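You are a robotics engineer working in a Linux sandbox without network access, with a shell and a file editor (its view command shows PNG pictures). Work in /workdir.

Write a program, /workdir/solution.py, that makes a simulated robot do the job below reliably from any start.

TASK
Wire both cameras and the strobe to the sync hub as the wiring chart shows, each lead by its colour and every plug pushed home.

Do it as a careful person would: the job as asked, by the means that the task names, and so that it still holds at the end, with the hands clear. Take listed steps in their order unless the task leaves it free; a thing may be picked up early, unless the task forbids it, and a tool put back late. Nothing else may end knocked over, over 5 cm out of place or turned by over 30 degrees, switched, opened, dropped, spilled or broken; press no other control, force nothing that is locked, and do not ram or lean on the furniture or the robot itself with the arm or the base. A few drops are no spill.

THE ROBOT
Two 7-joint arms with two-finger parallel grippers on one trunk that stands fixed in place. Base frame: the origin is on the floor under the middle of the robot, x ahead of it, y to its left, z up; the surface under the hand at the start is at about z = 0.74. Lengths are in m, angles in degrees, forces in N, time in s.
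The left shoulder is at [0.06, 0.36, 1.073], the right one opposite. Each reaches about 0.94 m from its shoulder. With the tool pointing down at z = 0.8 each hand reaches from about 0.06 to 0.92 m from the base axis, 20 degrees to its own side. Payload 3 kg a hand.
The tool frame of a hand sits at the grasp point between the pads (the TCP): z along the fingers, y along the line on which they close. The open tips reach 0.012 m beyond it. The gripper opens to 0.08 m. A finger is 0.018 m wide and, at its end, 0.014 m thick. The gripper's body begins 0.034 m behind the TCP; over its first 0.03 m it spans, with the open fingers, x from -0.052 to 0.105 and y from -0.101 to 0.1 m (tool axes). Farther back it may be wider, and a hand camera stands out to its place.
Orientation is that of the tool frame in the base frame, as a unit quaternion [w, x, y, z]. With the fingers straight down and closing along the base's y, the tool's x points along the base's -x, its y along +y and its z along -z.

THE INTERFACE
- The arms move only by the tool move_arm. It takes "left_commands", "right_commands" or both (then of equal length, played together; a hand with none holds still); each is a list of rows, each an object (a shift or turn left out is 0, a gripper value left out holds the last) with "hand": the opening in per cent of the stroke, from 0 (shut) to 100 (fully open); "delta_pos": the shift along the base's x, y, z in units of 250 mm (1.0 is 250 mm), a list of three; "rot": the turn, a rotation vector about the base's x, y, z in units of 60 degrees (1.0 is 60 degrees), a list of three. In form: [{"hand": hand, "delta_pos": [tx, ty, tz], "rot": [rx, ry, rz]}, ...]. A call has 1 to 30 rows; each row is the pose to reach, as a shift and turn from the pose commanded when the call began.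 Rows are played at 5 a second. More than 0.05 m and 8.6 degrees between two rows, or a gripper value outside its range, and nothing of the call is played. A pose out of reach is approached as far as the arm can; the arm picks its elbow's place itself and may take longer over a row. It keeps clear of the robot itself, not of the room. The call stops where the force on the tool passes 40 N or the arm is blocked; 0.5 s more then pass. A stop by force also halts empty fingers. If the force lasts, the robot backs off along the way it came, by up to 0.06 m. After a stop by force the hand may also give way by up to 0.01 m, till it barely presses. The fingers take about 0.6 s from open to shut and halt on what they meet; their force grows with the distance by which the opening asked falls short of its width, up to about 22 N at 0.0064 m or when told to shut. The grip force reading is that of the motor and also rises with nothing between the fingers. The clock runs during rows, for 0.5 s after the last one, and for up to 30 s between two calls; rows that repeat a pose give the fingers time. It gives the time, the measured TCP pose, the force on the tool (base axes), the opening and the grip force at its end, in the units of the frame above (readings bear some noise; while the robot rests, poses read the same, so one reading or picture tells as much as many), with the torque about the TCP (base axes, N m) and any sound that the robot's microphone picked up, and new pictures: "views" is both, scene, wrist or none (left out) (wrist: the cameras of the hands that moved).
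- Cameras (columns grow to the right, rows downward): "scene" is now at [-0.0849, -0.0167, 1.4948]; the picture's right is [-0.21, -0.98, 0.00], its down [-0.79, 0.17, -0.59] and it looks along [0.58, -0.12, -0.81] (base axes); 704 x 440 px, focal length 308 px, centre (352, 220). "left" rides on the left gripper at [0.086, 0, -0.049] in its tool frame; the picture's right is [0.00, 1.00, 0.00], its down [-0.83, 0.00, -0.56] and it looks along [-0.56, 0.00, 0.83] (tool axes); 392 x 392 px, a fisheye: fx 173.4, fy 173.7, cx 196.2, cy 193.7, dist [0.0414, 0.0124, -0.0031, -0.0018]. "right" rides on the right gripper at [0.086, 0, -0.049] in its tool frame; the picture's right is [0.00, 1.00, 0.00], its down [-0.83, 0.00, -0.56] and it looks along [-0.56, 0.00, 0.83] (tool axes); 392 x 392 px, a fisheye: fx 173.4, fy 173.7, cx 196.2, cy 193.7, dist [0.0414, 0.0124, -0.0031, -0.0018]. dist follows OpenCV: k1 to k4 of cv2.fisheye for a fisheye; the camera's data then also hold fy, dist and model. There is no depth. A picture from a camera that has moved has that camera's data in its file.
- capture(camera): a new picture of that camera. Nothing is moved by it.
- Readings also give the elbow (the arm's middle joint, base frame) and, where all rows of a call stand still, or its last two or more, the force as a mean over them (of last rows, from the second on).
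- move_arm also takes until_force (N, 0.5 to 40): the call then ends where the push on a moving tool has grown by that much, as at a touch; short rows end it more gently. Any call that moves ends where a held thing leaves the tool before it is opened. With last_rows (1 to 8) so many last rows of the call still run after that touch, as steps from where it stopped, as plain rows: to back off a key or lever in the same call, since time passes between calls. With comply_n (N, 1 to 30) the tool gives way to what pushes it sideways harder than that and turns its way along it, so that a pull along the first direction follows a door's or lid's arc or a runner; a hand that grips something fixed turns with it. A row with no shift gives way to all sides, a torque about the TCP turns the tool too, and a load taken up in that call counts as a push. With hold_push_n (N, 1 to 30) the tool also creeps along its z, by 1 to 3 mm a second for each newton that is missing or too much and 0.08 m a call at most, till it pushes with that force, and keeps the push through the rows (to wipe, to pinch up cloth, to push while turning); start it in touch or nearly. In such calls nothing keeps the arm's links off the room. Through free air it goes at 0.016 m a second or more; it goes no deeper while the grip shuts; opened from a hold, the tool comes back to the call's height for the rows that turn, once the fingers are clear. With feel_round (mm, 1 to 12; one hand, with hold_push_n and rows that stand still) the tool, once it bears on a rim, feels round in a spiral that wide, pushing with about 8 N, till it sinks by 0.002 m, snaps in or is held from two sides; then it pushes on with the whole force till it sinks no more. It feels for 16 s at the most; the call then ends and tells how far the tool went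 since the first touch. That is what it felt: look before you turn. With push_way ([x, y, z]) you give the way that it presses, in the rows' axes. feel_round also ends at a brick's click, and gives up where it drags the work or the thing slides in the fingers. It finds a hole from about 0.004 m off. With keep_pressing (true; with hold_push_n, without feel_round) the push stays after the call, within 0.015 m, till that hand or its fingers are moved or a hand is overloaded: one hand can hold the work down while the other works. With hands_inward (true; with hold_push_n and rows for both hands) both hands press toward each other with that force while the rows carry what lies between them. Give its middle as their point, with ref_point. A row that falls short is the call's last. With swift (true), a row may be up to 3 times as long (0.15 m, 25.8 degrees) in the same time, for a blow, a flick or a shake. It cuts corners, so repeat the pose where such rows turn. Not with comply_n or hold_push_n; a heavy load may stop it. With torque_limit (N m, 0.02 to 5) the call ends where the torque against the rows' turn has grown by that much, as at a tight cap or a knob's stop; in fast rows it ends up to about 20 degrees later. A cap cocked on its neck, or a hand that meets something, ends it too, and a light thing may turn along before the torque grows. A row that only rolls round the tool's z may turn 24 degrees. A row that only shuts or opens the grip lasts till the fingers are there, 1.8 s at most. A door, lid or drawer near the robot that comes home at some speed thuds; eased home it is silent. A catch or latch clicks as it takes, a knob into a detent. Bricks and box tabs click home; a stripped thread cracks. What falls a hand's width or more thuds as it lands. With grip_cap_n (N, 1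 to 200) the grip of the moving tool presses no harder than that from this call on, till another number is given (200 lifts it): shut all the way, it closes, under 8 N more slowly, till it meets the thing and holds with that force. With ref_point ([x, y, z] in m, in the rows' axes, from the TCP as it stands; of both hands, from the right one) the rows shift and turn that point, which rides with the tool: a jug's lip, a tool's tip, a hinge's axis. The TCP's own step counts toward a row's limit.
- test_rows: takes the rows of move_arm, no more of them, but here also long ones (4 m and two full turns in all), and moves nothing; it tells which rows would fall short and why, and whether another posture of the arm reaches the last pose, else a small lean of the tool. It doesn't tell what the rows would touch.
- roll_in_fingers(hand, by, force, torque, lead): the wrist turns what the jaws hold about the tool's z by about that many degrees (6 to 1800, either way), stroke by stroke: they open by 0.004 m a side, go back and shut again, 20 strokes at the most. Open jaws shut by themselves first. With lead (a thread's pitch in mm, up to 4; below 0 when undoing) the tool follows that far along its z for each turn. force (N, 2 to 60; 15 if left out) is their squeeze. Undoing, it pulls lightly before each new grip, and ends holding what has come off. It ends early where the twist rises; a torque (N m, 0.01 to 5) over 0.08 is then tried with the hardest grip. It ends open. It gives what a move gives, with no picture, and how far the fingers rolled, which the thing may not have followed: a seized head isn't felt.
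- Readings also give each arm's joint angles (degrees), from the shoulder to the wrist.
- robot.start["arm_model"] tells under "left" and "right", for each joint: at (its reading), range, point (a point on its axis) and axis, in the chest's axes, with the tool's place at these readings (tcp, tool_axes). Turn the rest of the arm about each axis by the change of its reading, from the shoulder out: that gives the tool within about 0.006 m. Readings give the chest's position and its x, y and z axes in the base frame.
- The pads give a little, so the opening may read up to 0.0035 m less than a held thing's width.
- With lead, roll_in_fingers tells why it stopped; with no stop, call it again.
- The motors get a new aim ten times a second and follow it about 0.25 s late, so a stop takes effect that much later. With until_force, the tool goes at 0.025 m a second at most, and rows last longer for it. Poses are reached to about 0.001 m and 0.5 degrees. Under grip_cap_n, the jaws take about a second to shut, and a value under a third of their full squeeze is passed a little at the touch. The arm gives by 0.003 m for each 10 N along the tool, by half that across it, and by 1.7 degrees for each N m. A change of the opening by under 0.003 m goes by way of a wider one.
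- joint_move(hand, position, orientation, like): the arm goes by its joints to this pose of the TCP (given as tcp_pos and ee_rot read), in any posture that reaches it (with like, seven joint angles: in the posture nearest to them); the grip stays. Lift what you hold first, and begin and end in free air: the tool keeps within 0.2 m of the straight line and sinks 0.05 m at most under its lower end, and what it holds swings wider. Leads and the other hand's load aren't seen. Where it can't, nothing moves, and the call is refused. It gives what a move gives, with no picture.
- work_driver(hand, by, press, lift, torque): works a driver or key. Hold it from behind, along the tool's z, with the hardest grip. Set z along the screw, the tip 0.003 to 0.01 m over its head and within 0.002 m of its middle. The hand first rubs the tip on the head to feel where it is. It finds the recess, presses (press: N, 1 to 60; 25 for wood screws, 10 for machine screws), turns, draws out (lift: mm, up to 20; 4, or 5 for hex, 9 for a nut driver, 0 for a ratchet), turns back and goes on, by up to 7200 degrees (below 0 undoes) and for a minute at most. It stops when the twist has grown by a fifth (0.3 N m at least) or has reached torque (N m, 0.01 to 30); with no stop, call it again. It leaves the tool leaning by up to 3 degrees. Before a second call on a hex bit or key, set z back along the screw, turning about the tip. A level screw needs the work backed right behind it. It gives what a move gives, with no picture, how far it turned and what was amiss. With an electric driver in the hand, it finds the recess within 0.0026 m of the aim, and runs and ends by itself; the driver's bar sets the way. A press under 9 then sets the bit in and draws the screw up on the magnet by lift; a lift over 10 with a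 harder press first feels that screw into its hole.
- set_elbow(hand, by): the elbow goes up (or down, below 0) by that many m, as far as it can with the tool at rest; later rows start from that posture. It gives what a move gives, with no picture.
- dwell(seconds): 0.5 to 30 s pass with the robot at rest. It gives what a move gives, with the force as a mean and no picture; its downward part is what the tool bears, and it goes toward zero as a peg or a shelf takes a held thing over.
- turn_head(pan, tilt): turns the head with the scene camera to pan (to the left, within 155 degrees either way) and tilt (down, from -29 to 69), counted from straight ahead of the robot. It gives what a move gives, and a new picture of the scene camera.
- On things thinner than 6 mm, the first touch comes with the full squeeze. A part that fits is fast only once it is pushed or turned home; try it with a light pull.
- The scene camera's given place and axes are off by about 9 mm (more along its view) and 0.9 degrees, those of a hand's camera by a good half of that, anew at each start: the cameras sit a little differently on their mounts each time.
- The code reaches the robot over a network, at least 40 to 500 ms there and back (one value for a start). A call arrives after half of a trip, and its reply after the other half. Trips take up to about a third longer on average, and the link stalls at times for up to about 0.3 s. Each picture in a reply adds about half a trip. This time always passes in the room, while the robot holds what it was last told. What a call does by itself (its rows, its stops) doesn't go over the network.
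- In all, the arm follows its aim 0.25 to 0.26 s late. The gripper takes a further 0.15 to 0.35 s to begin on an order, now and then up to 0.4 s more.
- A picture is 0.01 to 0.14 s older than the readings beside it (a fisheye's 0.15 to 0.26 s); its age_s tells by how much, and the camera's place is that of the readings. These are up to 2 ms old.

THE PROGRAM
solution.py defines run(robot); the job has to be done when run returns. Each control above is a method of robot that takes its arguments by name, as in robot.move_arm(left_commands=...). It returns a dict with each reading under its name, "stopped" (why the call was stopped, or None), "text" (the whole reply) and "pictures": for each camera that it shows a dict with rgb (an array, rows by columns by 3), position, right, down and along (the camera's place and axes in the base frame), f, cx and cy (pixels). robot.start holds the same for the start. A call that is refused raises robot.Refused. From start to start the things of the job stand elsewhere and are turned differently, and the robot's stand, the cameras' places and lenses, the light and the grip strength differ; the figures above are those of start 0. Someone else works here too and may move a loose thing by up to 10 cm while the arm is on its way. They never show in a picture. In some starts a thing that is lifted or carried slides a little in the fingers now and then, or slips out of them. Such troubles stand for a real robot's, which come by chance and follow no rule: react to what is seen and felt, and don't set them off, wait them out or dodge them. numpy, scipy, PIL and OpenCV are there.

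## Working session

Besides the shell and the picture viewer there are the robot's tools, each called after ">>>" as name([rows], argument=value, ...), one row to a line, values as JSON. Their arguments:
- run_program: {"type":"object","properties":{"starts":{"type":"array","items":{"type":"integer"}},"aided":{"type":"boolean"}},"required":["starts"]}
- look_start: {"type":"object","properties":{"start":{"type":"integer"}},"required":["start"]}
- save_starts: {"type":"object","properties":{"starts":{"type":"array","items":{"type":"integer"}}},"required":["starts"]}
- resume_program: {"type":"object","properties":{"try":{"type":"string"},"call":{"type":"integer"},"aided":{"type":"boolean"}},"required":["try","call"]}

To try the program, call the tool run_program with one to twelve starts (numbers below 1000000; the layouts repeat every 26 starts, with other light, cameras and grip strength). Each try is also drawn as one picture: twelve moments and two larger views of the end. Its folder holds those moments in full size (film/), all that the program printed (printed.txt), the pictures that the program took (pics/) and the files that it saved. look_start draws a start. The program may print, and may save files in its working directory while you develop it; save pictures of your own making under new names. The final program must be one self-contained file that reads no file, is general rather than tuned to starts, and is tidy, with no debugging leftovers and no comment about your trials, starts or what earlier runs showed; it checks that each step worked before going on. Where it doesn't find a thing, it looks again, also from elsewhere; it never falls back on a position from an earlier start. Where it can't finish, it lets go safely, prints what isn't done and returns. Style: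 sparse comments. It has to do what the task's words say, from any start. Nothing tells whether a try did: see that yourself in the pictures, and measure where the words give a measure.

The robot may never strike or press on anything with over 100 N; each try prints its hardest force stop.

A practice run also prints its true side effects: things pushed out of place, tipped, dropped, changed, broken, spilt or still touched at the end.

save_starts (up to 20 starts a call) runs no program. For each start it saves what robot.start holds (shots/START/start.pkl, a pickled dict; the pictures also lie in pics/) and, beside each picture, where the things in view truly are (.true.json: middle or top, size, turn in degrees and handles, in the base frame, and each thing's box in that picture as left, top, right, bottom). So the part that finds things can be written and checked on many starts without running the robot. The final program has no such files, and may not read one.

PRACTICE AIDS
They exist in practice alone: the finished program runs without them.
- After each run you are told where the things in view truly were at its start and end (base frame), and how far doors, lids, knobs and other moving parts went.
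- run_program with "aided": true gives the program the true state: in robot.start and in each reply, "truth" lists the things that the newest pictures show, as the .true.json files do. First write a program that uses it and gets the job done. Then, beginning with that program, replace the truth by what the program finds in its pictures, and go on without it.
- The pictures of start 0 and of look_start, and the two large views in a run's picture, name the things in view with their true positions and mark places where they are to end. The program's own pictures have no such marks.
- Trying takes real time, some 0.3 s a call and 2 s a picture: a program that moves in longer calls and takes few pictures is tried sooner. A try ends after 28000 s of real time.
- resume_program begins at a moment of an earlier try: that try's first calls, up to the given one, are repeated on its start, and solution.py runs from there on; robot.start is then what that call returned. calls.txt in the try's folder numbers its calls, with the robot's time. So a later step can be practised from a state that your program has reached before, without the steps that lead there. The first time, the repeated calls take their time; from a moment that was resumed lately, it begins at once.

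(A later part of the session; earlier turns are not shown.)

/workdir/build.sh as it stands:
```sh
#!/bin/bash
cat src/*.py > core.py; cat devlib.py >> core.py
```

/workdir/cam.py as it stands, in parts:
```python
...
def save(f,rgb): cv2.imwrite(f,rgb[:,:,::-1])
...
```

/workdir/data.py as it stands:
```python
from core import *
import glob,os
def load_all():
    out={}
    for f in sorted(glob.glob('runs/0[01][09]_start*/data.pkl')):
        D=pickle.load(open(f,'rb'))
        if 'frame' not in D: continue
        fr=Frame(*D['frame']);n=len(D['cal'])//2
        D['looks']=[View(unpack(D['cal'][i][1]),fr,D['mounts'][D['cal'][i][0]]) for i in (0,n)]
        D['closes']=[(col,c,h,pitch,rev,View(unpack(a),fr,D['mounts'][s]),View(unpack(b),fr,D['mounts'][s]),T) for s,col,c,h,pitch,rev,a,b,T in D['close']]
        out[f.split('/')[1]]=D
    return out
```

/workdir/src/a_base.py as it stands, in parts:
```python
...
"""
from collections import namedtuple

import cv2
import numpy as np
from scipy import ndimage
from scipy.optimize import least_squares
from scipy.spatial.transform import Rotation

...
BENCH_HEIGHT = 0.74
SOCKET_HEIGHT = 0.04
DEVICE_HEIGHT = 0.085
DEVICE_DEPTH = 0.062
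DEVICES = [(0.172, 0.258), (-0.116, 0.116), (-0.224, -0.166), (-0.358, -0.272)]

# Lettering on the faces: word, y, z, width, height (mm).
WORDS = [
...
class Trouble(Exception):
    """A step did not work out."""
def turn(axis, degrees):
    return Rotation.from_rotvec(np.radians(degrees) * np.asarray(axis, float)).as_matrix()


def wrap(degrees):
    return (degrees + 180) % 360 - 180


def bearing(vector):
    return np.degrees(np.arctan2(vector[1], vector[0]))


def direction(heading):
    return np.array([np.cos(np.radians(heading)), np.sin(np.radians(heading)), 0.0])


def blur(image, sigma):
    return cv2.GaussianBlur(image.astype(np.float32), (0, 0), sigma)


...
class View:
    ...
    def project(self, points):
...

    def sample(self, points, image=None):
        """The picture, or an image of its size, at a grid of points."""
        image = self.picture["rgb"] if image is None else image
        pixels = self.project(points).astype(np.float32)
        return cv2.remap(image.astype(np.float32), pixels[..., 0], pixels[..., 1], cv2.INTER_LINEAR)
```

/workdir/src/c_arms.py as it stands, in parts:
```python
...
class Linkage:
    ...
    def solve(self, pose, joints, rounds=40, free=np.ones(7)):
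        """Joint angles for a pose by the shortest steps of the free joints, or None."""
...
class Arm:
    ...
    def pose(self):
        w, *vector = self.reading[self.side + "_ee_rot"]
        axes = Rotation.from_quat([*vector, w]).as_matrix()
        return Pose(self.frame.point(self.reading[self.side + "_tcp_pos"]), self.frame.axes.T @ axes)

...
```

View /workdir/v/a.png

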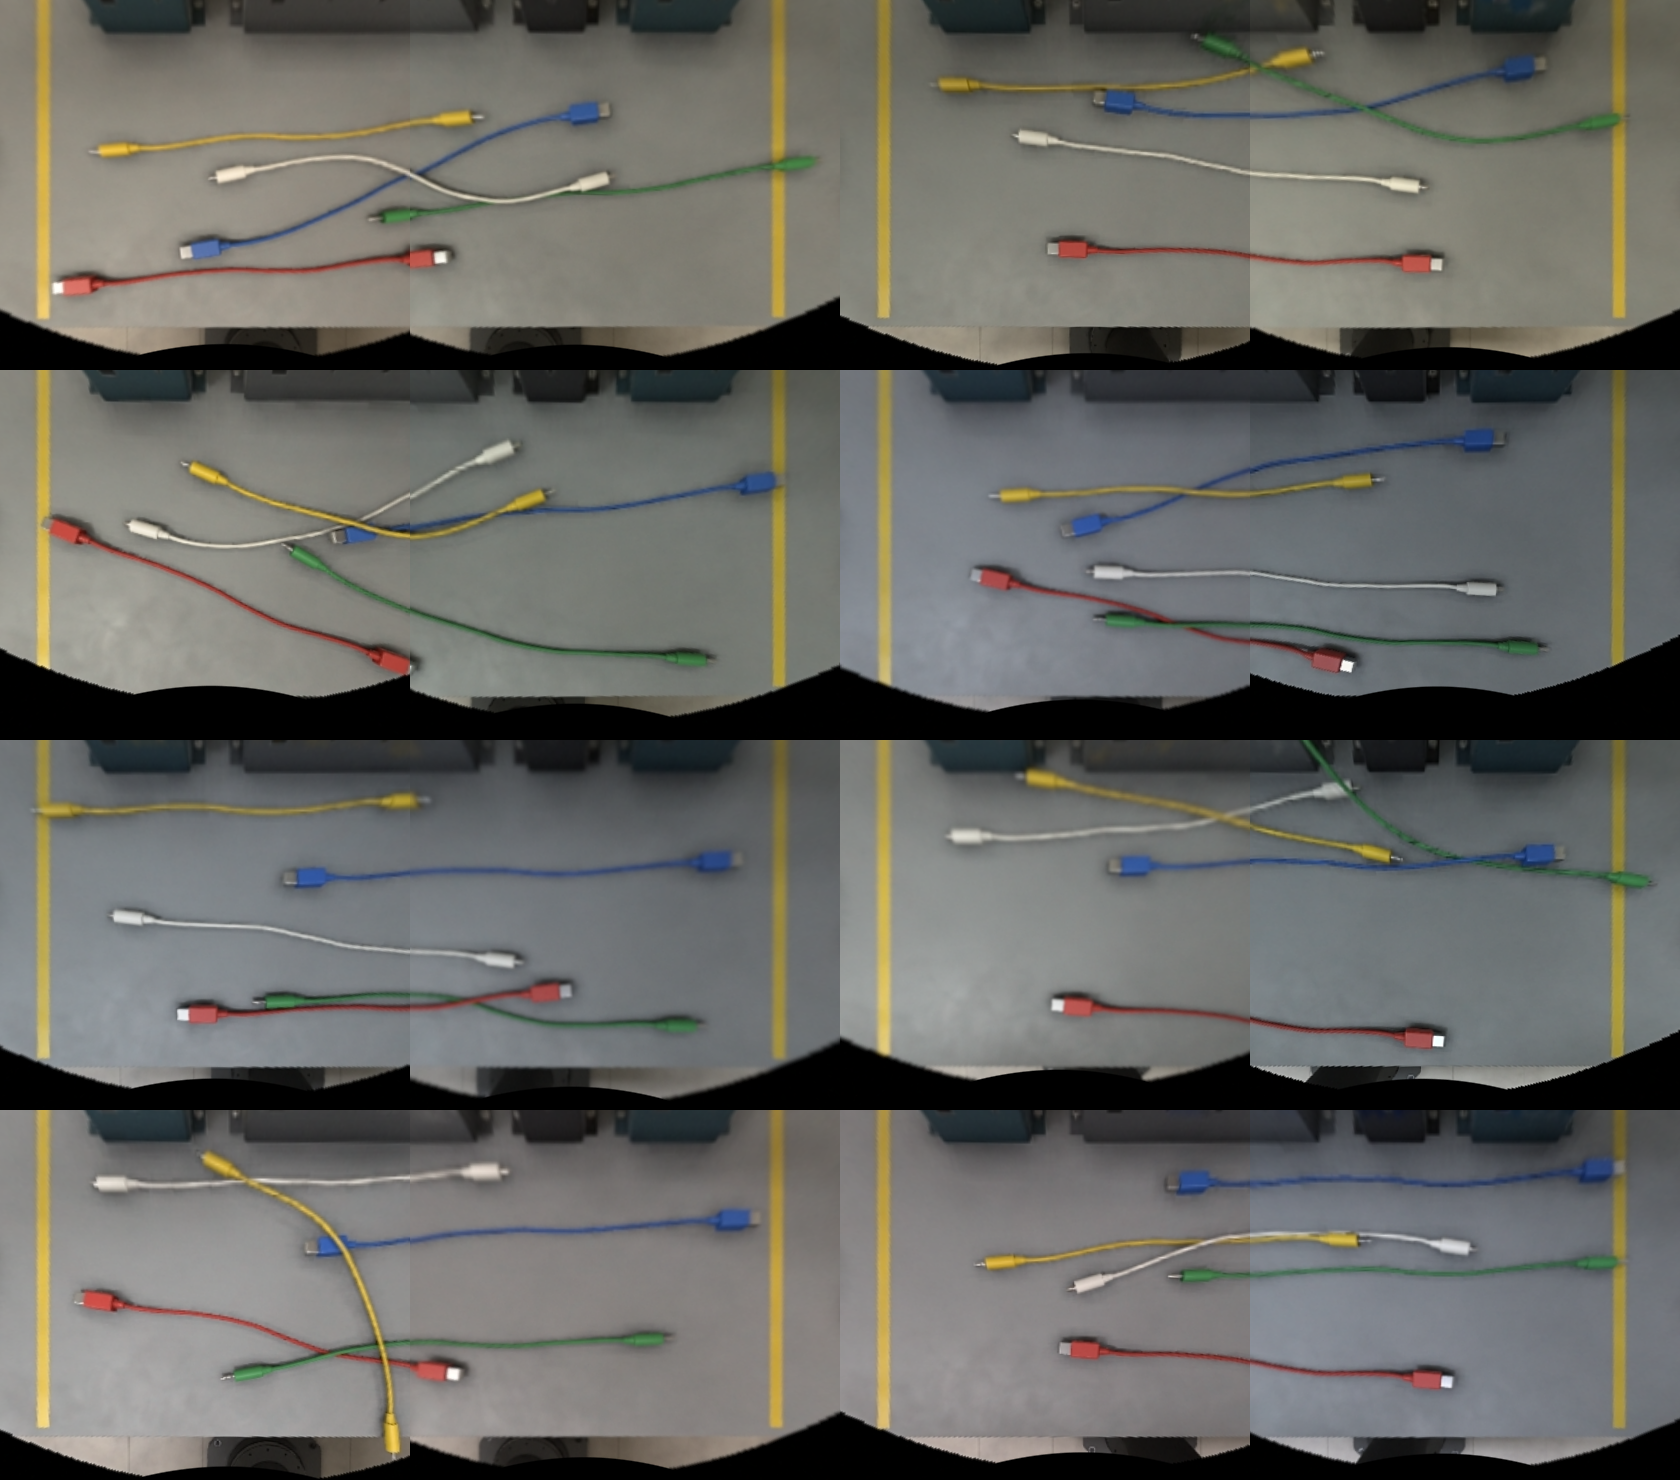

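View /workdir/v/b.png

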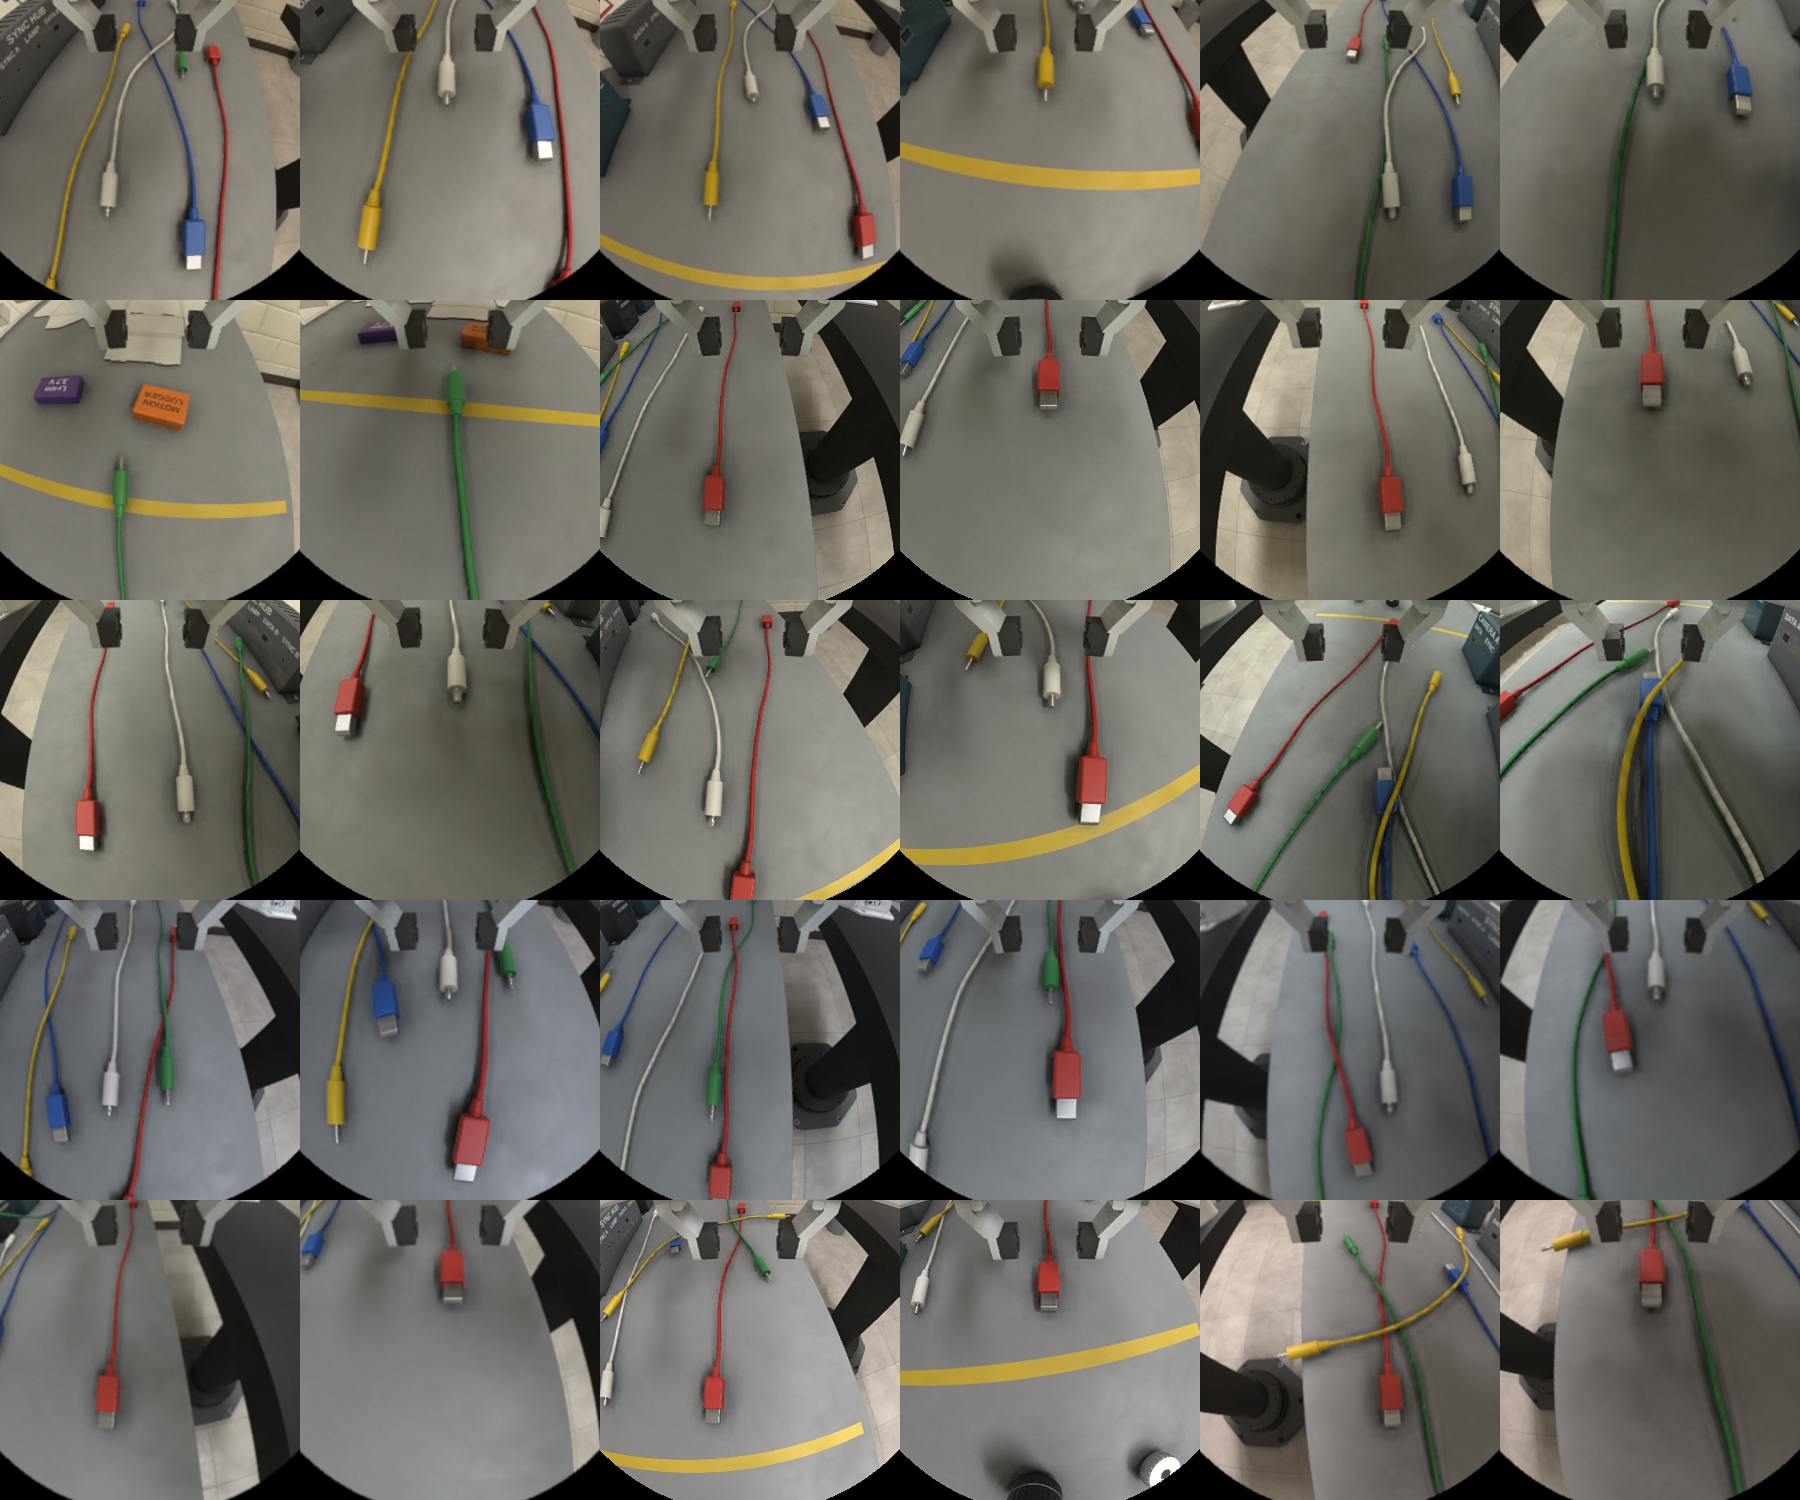

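```bash
cd /workdir && python - <<'E'
s=open('src/a_base.py').read()
s=s.replace("from scipy import ndimage\nfrom scipy.optimize import least_squares\n","from scipy import ndimage\nfrom scipy.optimize import least_squares, minimize\n")
s=s.replace("from collections import namedtuple\n","from collections import Counter, namedtuple\nfrom itertools import product\n")
s=s.replace("""SOCKET_HEIGHT = 0.04
""","""BENCH_EDGE = -0.297
SOCKET_HEIGHT = 0.04
""")
s=s.replace("""# Lettering on""","""# The y of the two sockets that a lead joins, the left one first.
LINKS = {"data A": (0.237, 0.09), "sync A": (0.193, 0.045), "lamp": (0.0, -0.195),
         "data B": (-0.045, -0.293), "sync B": (-0.09, -0.337)}

# A lead's hue (degrees) and saturation, its plug's section and metal tip, and its cable's length.
Lead = namedtuple("Lead", "hue saturation width height pin length")
LEADS = {
    "red": Lead(1, 0.65, 0.016, 0.014, 0.012, 0.3),
    "blue": Lead(221, 0.7, 0.016, 0.014, 0.012, 0.355),
    "yellow": Lead(48, 0.68, 0.012, 0.012, 0.013, 0.29),
    "green": Lead(127, 0.48, 0.012, 0.012, 0.013, 0.36),
    "white": Lead(None, 0, 0.013, 0.013, 0.009, 0.33),
}
PLUG_BODY = 0.029
PLUG_RELIEF = 0.01
CABLE = 0.004

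# Lettering on""")
s=s.replace("""def blur(""","""def grid(xs, ys, z=0.0):
    return np.dstack([*np.meshgrid(xs, ys, indexing="ij"), np.full((len(xs), len(ys)), z)])


def ramp(value, low, high):
    return np.clip((value - low) / (high - low), 0, 1)


def blur(""")
s=s.replace("""    def sample(self, points, image=None):""","""    def sees(self, points):
        \"\"\"Whether points lie in a hand camera's field, short of the fingers.\"\"\"
        sight = (points - self.position) @ self.axes
        return (sight[..., 2] > 0.48 * np.linalg.norm(sight, axis=-1)) & (sight[..., 1] < 0.29 * sight[..., 2])

    def sample(self, points, image=None):""")
open('src/a_base.py','w').write(s)
E
git mv 2>/dev/null; mv src/c_arms.py src/d_arms.py
cat > src/c_leads.py <<'E'


# Seeing the leads

class Plug(namedtuple("Plug", "colour point heading pitch score", defaults=(0.0, 1.0))):
    """point is the middle of the plug's body; pitch is positive with the tip up."""

    @property
    def axes(self):
        return turn(Z, self.heading) @ turn(Y, -self.pitch)


def colour_shares(rgb, grey):
    """How much of each lead's colour the pixels hold, given the picture's neutral colour; white is left at 0."""
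    level = rgb / grey
    chroma = level / (level.mean(axis=-1, keepdims=True) + 0.02)
    u, v = chroma @ [2, -1, -1] / 6 ** 0.5, chroma @ [0, 1, -1] / 2 ** 0.5
    hue, saturation = np.degrees(np.arctan2(v, u)), np.hypot(u, v)
    lit = ramp(level.mean(axis=-1), 0.15, 0.3)
    shares = [0 * lit if lead.hue is None else
              ramp(saturation / lead.saturation, 0.15, 0.85) * ramp(np.abs(wrap(hue - lead.hue)), 20, 10) * lit
              for lead in LEADS.values()]
    return np.stack(shares, axis=-1), saturation


class Sighting:
    """A hand camera's view with the share of each lead's colour in its pixels."""

    def __init__(self, view, tapes=()):
        self.view = view
        rgb = blur(view.picture["rgb"], 0.5)
        bench = grid(np.arange(BENCH_EDGE + 0.01, -0.02, 0.005), np.arange(-0.42, 0.32, 0.005))
        near = view.sees(bench) & (np.linalg.norm(bench - view.position, axis=2) < 0.35)
        if near.sum() < 50:
            raise Trouble("the bench is not in view")
        grey = np.median(view.sample(bench)[near], axis=0)
        self.shares, saturation = colour_shares(rgb, grey)
        light = (rgb / grey).mean(axis=2)
        around = cv2.medianBlur(np.uint8(np.clip(100 * np.where(light < 0.4, 0.8, light), 0, 255)), 51) / 100
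        self.shares[..., list(LEADS).index("white")] = ramp(light / around, 1.08, 1.38) * ramp(saturation, 0.2, 0.1)
        taped = np.zeros(light.shape, np.uint8)
        for y in tapes:
            along = np.linspace(BENCH_EDGE, 0.2, 50)
            border = [[x, y - 0.0085, 0] for x in along] + [[x, y + 0.0085, 0] for x in along[::-1]]
            cv2.fillPoly(taped, [np.int32(8 * view.project(border))], 1, shift=3)
        self.taped = taped > 0

    def evidence(self, colour):
        """Above 0 where a plug of this colour shows, about 0 where it could be hidden, else below."""
        own = self.shares[..., list(LEADS).index(colour)]
        evidence = own - 0.5 + 0.4 * np.minimum(self.shares.sum(axis=2) - own, 1)
        return np.where(self.taped & (colour == "yellow"), 0, evidence)


class Map:
    """The leads' colours on a level millimetre grid, each point from the nearest sighting."""

    def __init__(self, sightings, low=(-0.34, -0.5), high=(0.03, 0.39), height=0.006):
        self.low, self.height = np.array(low[:2]), height
        self.points = grid(np.arange(low[0], high[0], 0.001), np.arange(low[1], high[1], 0.001), height)
        x, y, _ = self.points.transpose(2, 0, 1)
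        shares, taped, nearest = np.zeros(x.shape + (len(LEADS),), np.float32), 0 * x, np.inf + x
        for sighting in sightings:
            view = sighting.view
            distance = np.where(view.sees(self.points), np.linalg.norm(self.points - view.position, axis=2), np.inf)
            better, nearest = distance < nearest, np.minimum(distance, nearest)
            for index in range(len(LEADS)):
                shares[better, index] = view.sample(self.points, sighting.shares[..., index])[better]
            taped[better] = view.sample(self.points, sighting.taped)[better]
        on_device = sum((y > start - 0.003) & (y < end + 0.003) for start, end in DEVICES) * (x > -0.002) > 0
        shares[on_device if height < DEVICE_HEIGHT else ~on_device] = 0
        self.layers = dict(zip(LEADS, shares.transpose(2, 0, 1).copy()))
        self.layers["white"][x < BENCH_EDGE + 0.006] = 0
        if taped.any():
            beside = ndimage.distance_transform_edt(taped > 0, return_distances=False, return_indices=True)
            self.layers["yellow"] = self.layers["yellow"][tuple(beside)]

    def read(self, points, colours=LEADS):
        """The share of any of these colours at points."""
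        cells = np.moveaxis((np.asarray(points)[..., :2] - self.low) / 0.001, -1, 0)
        return np.minimum(sum(ndimage.map_coordinates(self.layers[colour], cells, order=1) for colour in colours)
                          + 0 * cells[0], 1)

    def tapes(self):
        """The y of yellow lines that cross the whole bench."""
        on_bench = (self.points[:, 0, 0] > BENCH_EDGE + 0.03) & (self.points[:, 0, 0] < 0)
        labels, count = ndimage.label(np.percentile(self.layers["yellow"][on_bench], 25, axis=0) > 0.5)
        return [self.points[0, labels == label, 1].mean() for label in range(1, count + 1)]

    def plugs(self, colour, most=3):
        """The likeliest plugs of a colour: a thick patch with the cable behind it and nothing ahead."""
        half = 500 * LEADS[colour].width
        offsets = grid(np.arange(-36, 37), np.arange(-36, 37))
        headings = np.arange(0, 360, 10)
        scores = []
        for heading in headings:
            along, across = offsets @ direction(heading), np.abs(offsets @ direction(heading + 90))
            zones = [(1.0, -14, 14, 2.5, half), (-0.5, -14, 14, half + 3, half + 8), (-0.4, 17, 29, 0, half),
                     (-0.4, -34, -19, 5.5, 10), (0.35, -34, -16, 0, 2.5)]
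            masks = [(weight, (along >= a) & (along <= b) & (across >= c) & (across <= d)) for weight, a, b, c, d in zones]
            kernel = sum(weight * mask / mask.sum() for weight, mask in masks)
            scores.append(cv2.filter2D(self.layers[colour], -1, np.float32(kernel), borderType=cv2.BORDER_CONSTANT))
        best, which = np.max(scores, axis=0), np.argmax(scores, axis=0)
        plugs = []
        while len(plugs) < most and best.max() > 0.55:
            cell = np.unravel_index(best.argmax(), best.shape)
            plugs.append(Plug(colour, self.points[cell], wrap(headings[which[cell]]), score=best[cell]))
            best[np.linalg.norm(self.points - self.points[cell], axis=2) < 0.035] = 0
        return plugs

    def cable(self, colour):
        """Points along a lead's cable, each with the cable's bearing there."""
        cells = self.points[self.layers[colour] > 0.45]
        spots, unused = [], np.ones(len(cells), bool)
        while unused.any():
            seed = unused.argmax()
            patch = cells[np.linalg.norm(cells - cells[seed], axis=1) < 0.012]
            middle = patch.mean(axis=0)
            unused &= np.linalg.norm(cells - cells[seed], axis=1) > 0.007
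            if len(patch) > 35:
                spreads, axes = np.linalg.eigh(np.cov(patch[:, :2].T))
                if 0.0005 < spreads[0] ** 0.5 < 0.0022 and spreads[1] ** 0.5 > 0.004:
                    spots.append((middle, bearing(axes[:, 1])))
        return spots


def plug_outline(plug):
    """Corners of the plug's body and of its strain relief."""
    lead = LEADS[plug.colour]
    circle = np.array([direction(angle)[:2] for angle in range(0, 360, 30)])
    section = circle if lead.width == lead.height else np.array(list(product((-1, 1), repeat=2)))
    parts = [(section * [lead.width, lead.height] / 2, PLUG_BODY / 2), (circle * 0.0035, -PLUG_BODY / 2 - PLUG_RELIEF)]
    return [plug.point + np.array([[x, *corner] for x in (-PLUG_BODY / 2, end) for corner in ring]) @ plug.axes.T
            for ring, end in parts]


def fit_plug(guess, sightings):
    """Fit a plug's outline to several sightings. Its score is how well the outline is filled."""
    zoom, size = 3, 45
    crops = []
    for sighting in sightings:
        middle = sighting.view.project(guess.point)
        crop = cv2.getRectSubPix(np.float32(sighting.evidence(guess.colour)), (2 * size + 1, 2 * size + 1), tuple(middle))
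        crops.append((sighting.view, middle - size - 0.5, cv2.resize(crop, None, fx=zoom, fy=zoom)))

    def posed(change):
        return guess._replace(point=guess.point + change[:3] / 1000, heading=guess.heading + 2 * change[3],
                              pitch=guess.pitch + 2 * change[4])

    def filling(plug):
        parts, means = plug_outline(plug), []
        for view, corner, crop in crops:
            mask = np.zeros(crop.shape, np.uint8)
            for part in parts:
                hull = cv2.convexHull(np.int32(16 * (zoom * (view.project(part) - corner) - 0.5)))
                cv2.fillConvexPoly(mask, hull, 255, shift=4)
            means.append(cv2.mean(crop, mask)[0] * cv2.countNonZero(mask))
        return sum(means)

    def cost(change):
        plug = posed(change)
        gap = 1000 * (plug_outline(plug)[0][:, 2].min())
        return -filling(plug) / area + 0.01 * min(gap, 0) ** 2 + 0.001 * min(abs(gap), 3) + 0.0003 * abs(plug.pitch)

    area = sum(zoom ** 2 * cv2.contourArea(cv2.convexHull(np.float32(view.project(part))))
               for view, _, _ in crops for part in plug_outline(guess))
    change = np.zeros(5)
    for stride in (3, 1.5):
        simplex = change + np.vstack([np.zeros(5), stride * np.eye(5)])
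        change = minimize(cost, change, method="Nelder-Mead",
                          options={"initial_simplex": simplex, "xatol": 0.1, "fatol": 0.001}).x
    return posed(change)._replace(score=0.5 + filling(posed(change)) / area)


def sight_plug(expected, sightings, radius=0.05):
    """Find a plug again in close views from two sides and measure its pose."""
    crossing, target, headings = np.zeros((3, 3)), np.zeros(3), []
    for sighting in sightings:
        reach = radius + 0.04
        found = Map([sighting], expected.point - reach, expected.point + reach, expected.point[2]).plugs(expected.colour)
        found = [plug for plug in found if np.linalg.norm(plug.point - expected.point) < radius]
        if not found:
            raise Trouble(f"the {expected.colour} plug is not where it seemed to be")
        ray = found[0].point - sighting.view.position
        across = np.eye(3) - np.outer(ray, ray) / (ray @ ray)
        crossing, target = crossing + across, target + across @ found[0].point
        headings.append((found[0].score, found[0].heading))
    point = np.linalg.solve(crossing, target)
    point[2] = max(point[2], LEADS[expected.colour].height / 2)
    plug = fit_plug(Plug(expected.colour, point, max(headings)[1]), sightings)
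    if plug.score < 0.65:
        raise Trouble(f"the {expected.colour} plug is not clearly seen")
    return plug
E
./build.sh; cat > t7.py <<'E'
from data import *
import cam,time
A=load_all();ims=[]
PAL=dict(red=(255,40,40),blue=(60,100,255),yellow=(230,200,0),green=(0,200,0),white=(255,255,255))
def draw(m):
    im=sum(m.layers[c][...,None]*np.array(PAL[c]) for c in LEADS).clip(0,255).astype(np.uint8)
    return np.ascontiguousarray(im)
def px(m,p): return tuple(int(round(v)) for v in ((p[:2]-m.low)/.001)[::-1])
if __name__=='__main__':
  for k,D in A.items():
    t=time.time()
    tapes=Map([Sighting(v) for v in D['looks']],height=0).tapes()
    m=Map([Sighting(v,tapes) for v in D['looks']]);im=draw(m);s=''
    for c in LEADS:
        for p in m.plugs(c):
            e,tr=min(((np.linalg.norm(p.point-t[1]),t) for t in D['truth'] if t[0]==c),key=lambda a:a[0])
            s+=f' {c[0]}{p.score:.2f}/{e*1000:.0f}/{wrap(p.heading-tr[2]):.0f}'
            cv2.arrowedLine(im,px(m,p.point),px(m,p.point+.03*direction(p.heading)),(255,0,255),1)
        for q,b in m.cable(c): cv2.line(im,px(m,q-.005*direction(b+90)),px(m,q+.005*direction(b+90)),(0,255,255),1)
    print(k,np.round(tapes,3),round(time.time()-t,1),s);ims.append(im[::-1,::-1])
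    for col,c,h,pitch,rev,a,b,T in D['closes']:
        t=time.time()
        try: p=sight_plug(Plug(col,c+[.004,.003,0],h),[Sighting(v,tapes) for v in (a,b)])
        except Trouble as e: print('   ',e);continue
        print('    ',col,rev,((p.point-c)@p.axes*1000).round(1),round(wrap(p.heading-h),1),round(p.pitch,1),pitch,round(p.score,2),round(time.time()-t,1))
  cam.save('v/a.png',np.vstack([np.hstack(ims[i:i+2]) for i in range(0,8,2)]))
E
python t7.py
```

```text
009_start27 [-0.422  0.322] 10.6  r1.25/6/-4 r1.18/2/6 r0.62/60/16 b1.21/2/2 b1.16/2/1 y1.15/1/-5 y1.13/1/-5 g1.06/0/3 g0.93/4/3 g0.57/35/173 w1.01/1/-2 w1.00/2/4 w0.61/36/-172
     white 1 [-0.9 -0.9  3.9] 1.5 14.2 0 0.75 0.9
     yellow 1 [-1.1 -0.7  0.8] -1.1 -3.5 0 0.93 1.0
     white 1 [-0.8 -1.1  4. ] -2.8 18.2 -1 0.78 1.1
     green 0 [-0.8 -0.2 -0.3] 0.3 -0.2 0 0.79 1.1
009_start28 [-0.423  0.322] 10.7  r1.29/2/2 r1.27/3/2 r0.63/57/172 b1.22/3/-1 b1.16/3/2 y1.22/1/1 y1.14/3/1 y0.56/135/171 g1.08/3/-4 g1.03/3/-0 w1.11/3/-2 w1.02/2/-3 w0.61/33/168
     red 1 [-2.  -1.1  0.6] -0.4 3.4 0 0.86 0.9
     red 1 [-1.1  0.7 -0.3] -0.4 1.1 0 0.84 1.0
     white 1 [-1.  -0.9  4.7] -3.2 18.4 0 0.78 1.1
010_start13 [-0.423  0.322] 11.2  r1.29/3/2 r1.00/3/0 r0.65/57/170 b1.23/3/3 b0.68/7/-9 y1.24/1/-2 y1.19/1/4 y0.69/145/158 g1.16/2/0 g1.15/1/-5 g0.62/37/170 w1.19/2/-2 w0.89/3/-4 w0.55/53/178
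     white 1 [-0.6  1.7  4.1] 1.3 11.9 0 0.74 1.1
    the blue plug is not clearly seen
010_start16 [-0.422  0.321] 11.4  r1.27/2/3 r1.21/5/-7 r0.65/70/173 b1.21/3/-4 b1.21/2/-1 y1.17/2/5 y1.15/1/-4 y0.61/53/175 g1.13/1/-6 g1.11/2/5 g0.62/68/174 w1.00/1/3 w0.92/1/3 w0.61/37/173
     white 1 [-1.5 -0.4  0.8] 1.8 3.4 0 0.78 1.0
010_start17 [-0.424  0.322] 11.7  r1.30/1/-0 r1.22/2/-6 r0.64/51/170 b1.19/4/-2 b1.17/2/-2 y1.20/1/-1 y1.15/0/-1 g1.15/2/-2 g1.12/1/-0 g0.66/40/-172 w0.92/1/-3 w0.89/1/-3
     green 1 [-1.9 -0.4  1. ] -0.2 1.5 0 0.88 1.1
     white 1 [-0.3 -0.3  3.8] -1.7 13.3 0 0.74 1.0
010_start24 [-0.422  0.321] 11.4  r1.30/2/-5 r1.26/3/-5 r0.63/50/165 b1.24/3/-3 b1.16/4/-2 y1.24/2/4 y1.16/2/-0 y0.61/48/174 g1.09/4/-0 g0.59/34/-170 g0.58/99/-62 w1.08/2/-0 w1.05/4/2 w0.71/267/2
     red 1 [-2.1 -0.3 -0.1] -0.5 1.4 0 0.86 1.0
010_start5 [-0.421  0.322] 10.5  r1.31/3/-1 r1.27/6/-2 r0.60/50/169 b1.19/1/-1 b0.88/3/-5 y1.21/2/-4 y1.16/7/-1 y0.66/55/19 g1.15/2/-1 g1.09/3/-3 g0.62/43/-171 w1.16/5/-2 w1.13/5/0 w0.63/157/-10
     red 1 [-0.8  0.3  2.8] 0.1 4.7 0 0.86 1.1
     red 1 [-2.1  0.2  2.1] -0.2 1.8 0 0.83 1.0
010_start7 [-0.423  0.322] 10.4  r1.29/3/-5 r1.26/2/-5 r0.61/52/15 b1.12/4/-2 b1.12/2/-3 y1.16/1/4 y1.16/1/3 y0.58/51/174 g1.09/1/-2 g1.05/1/-2 g0.58/36/168 w1.19/1/-1 w0.97/2/3 w0.62/46/-171
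     white 1 [-1.2  0.2  0.7] 0.2 2.5 0 0.79 1.0
     red 1 [-2.1  0.2 -0.2] 0.4 0.4 0 0.84 1.0
```

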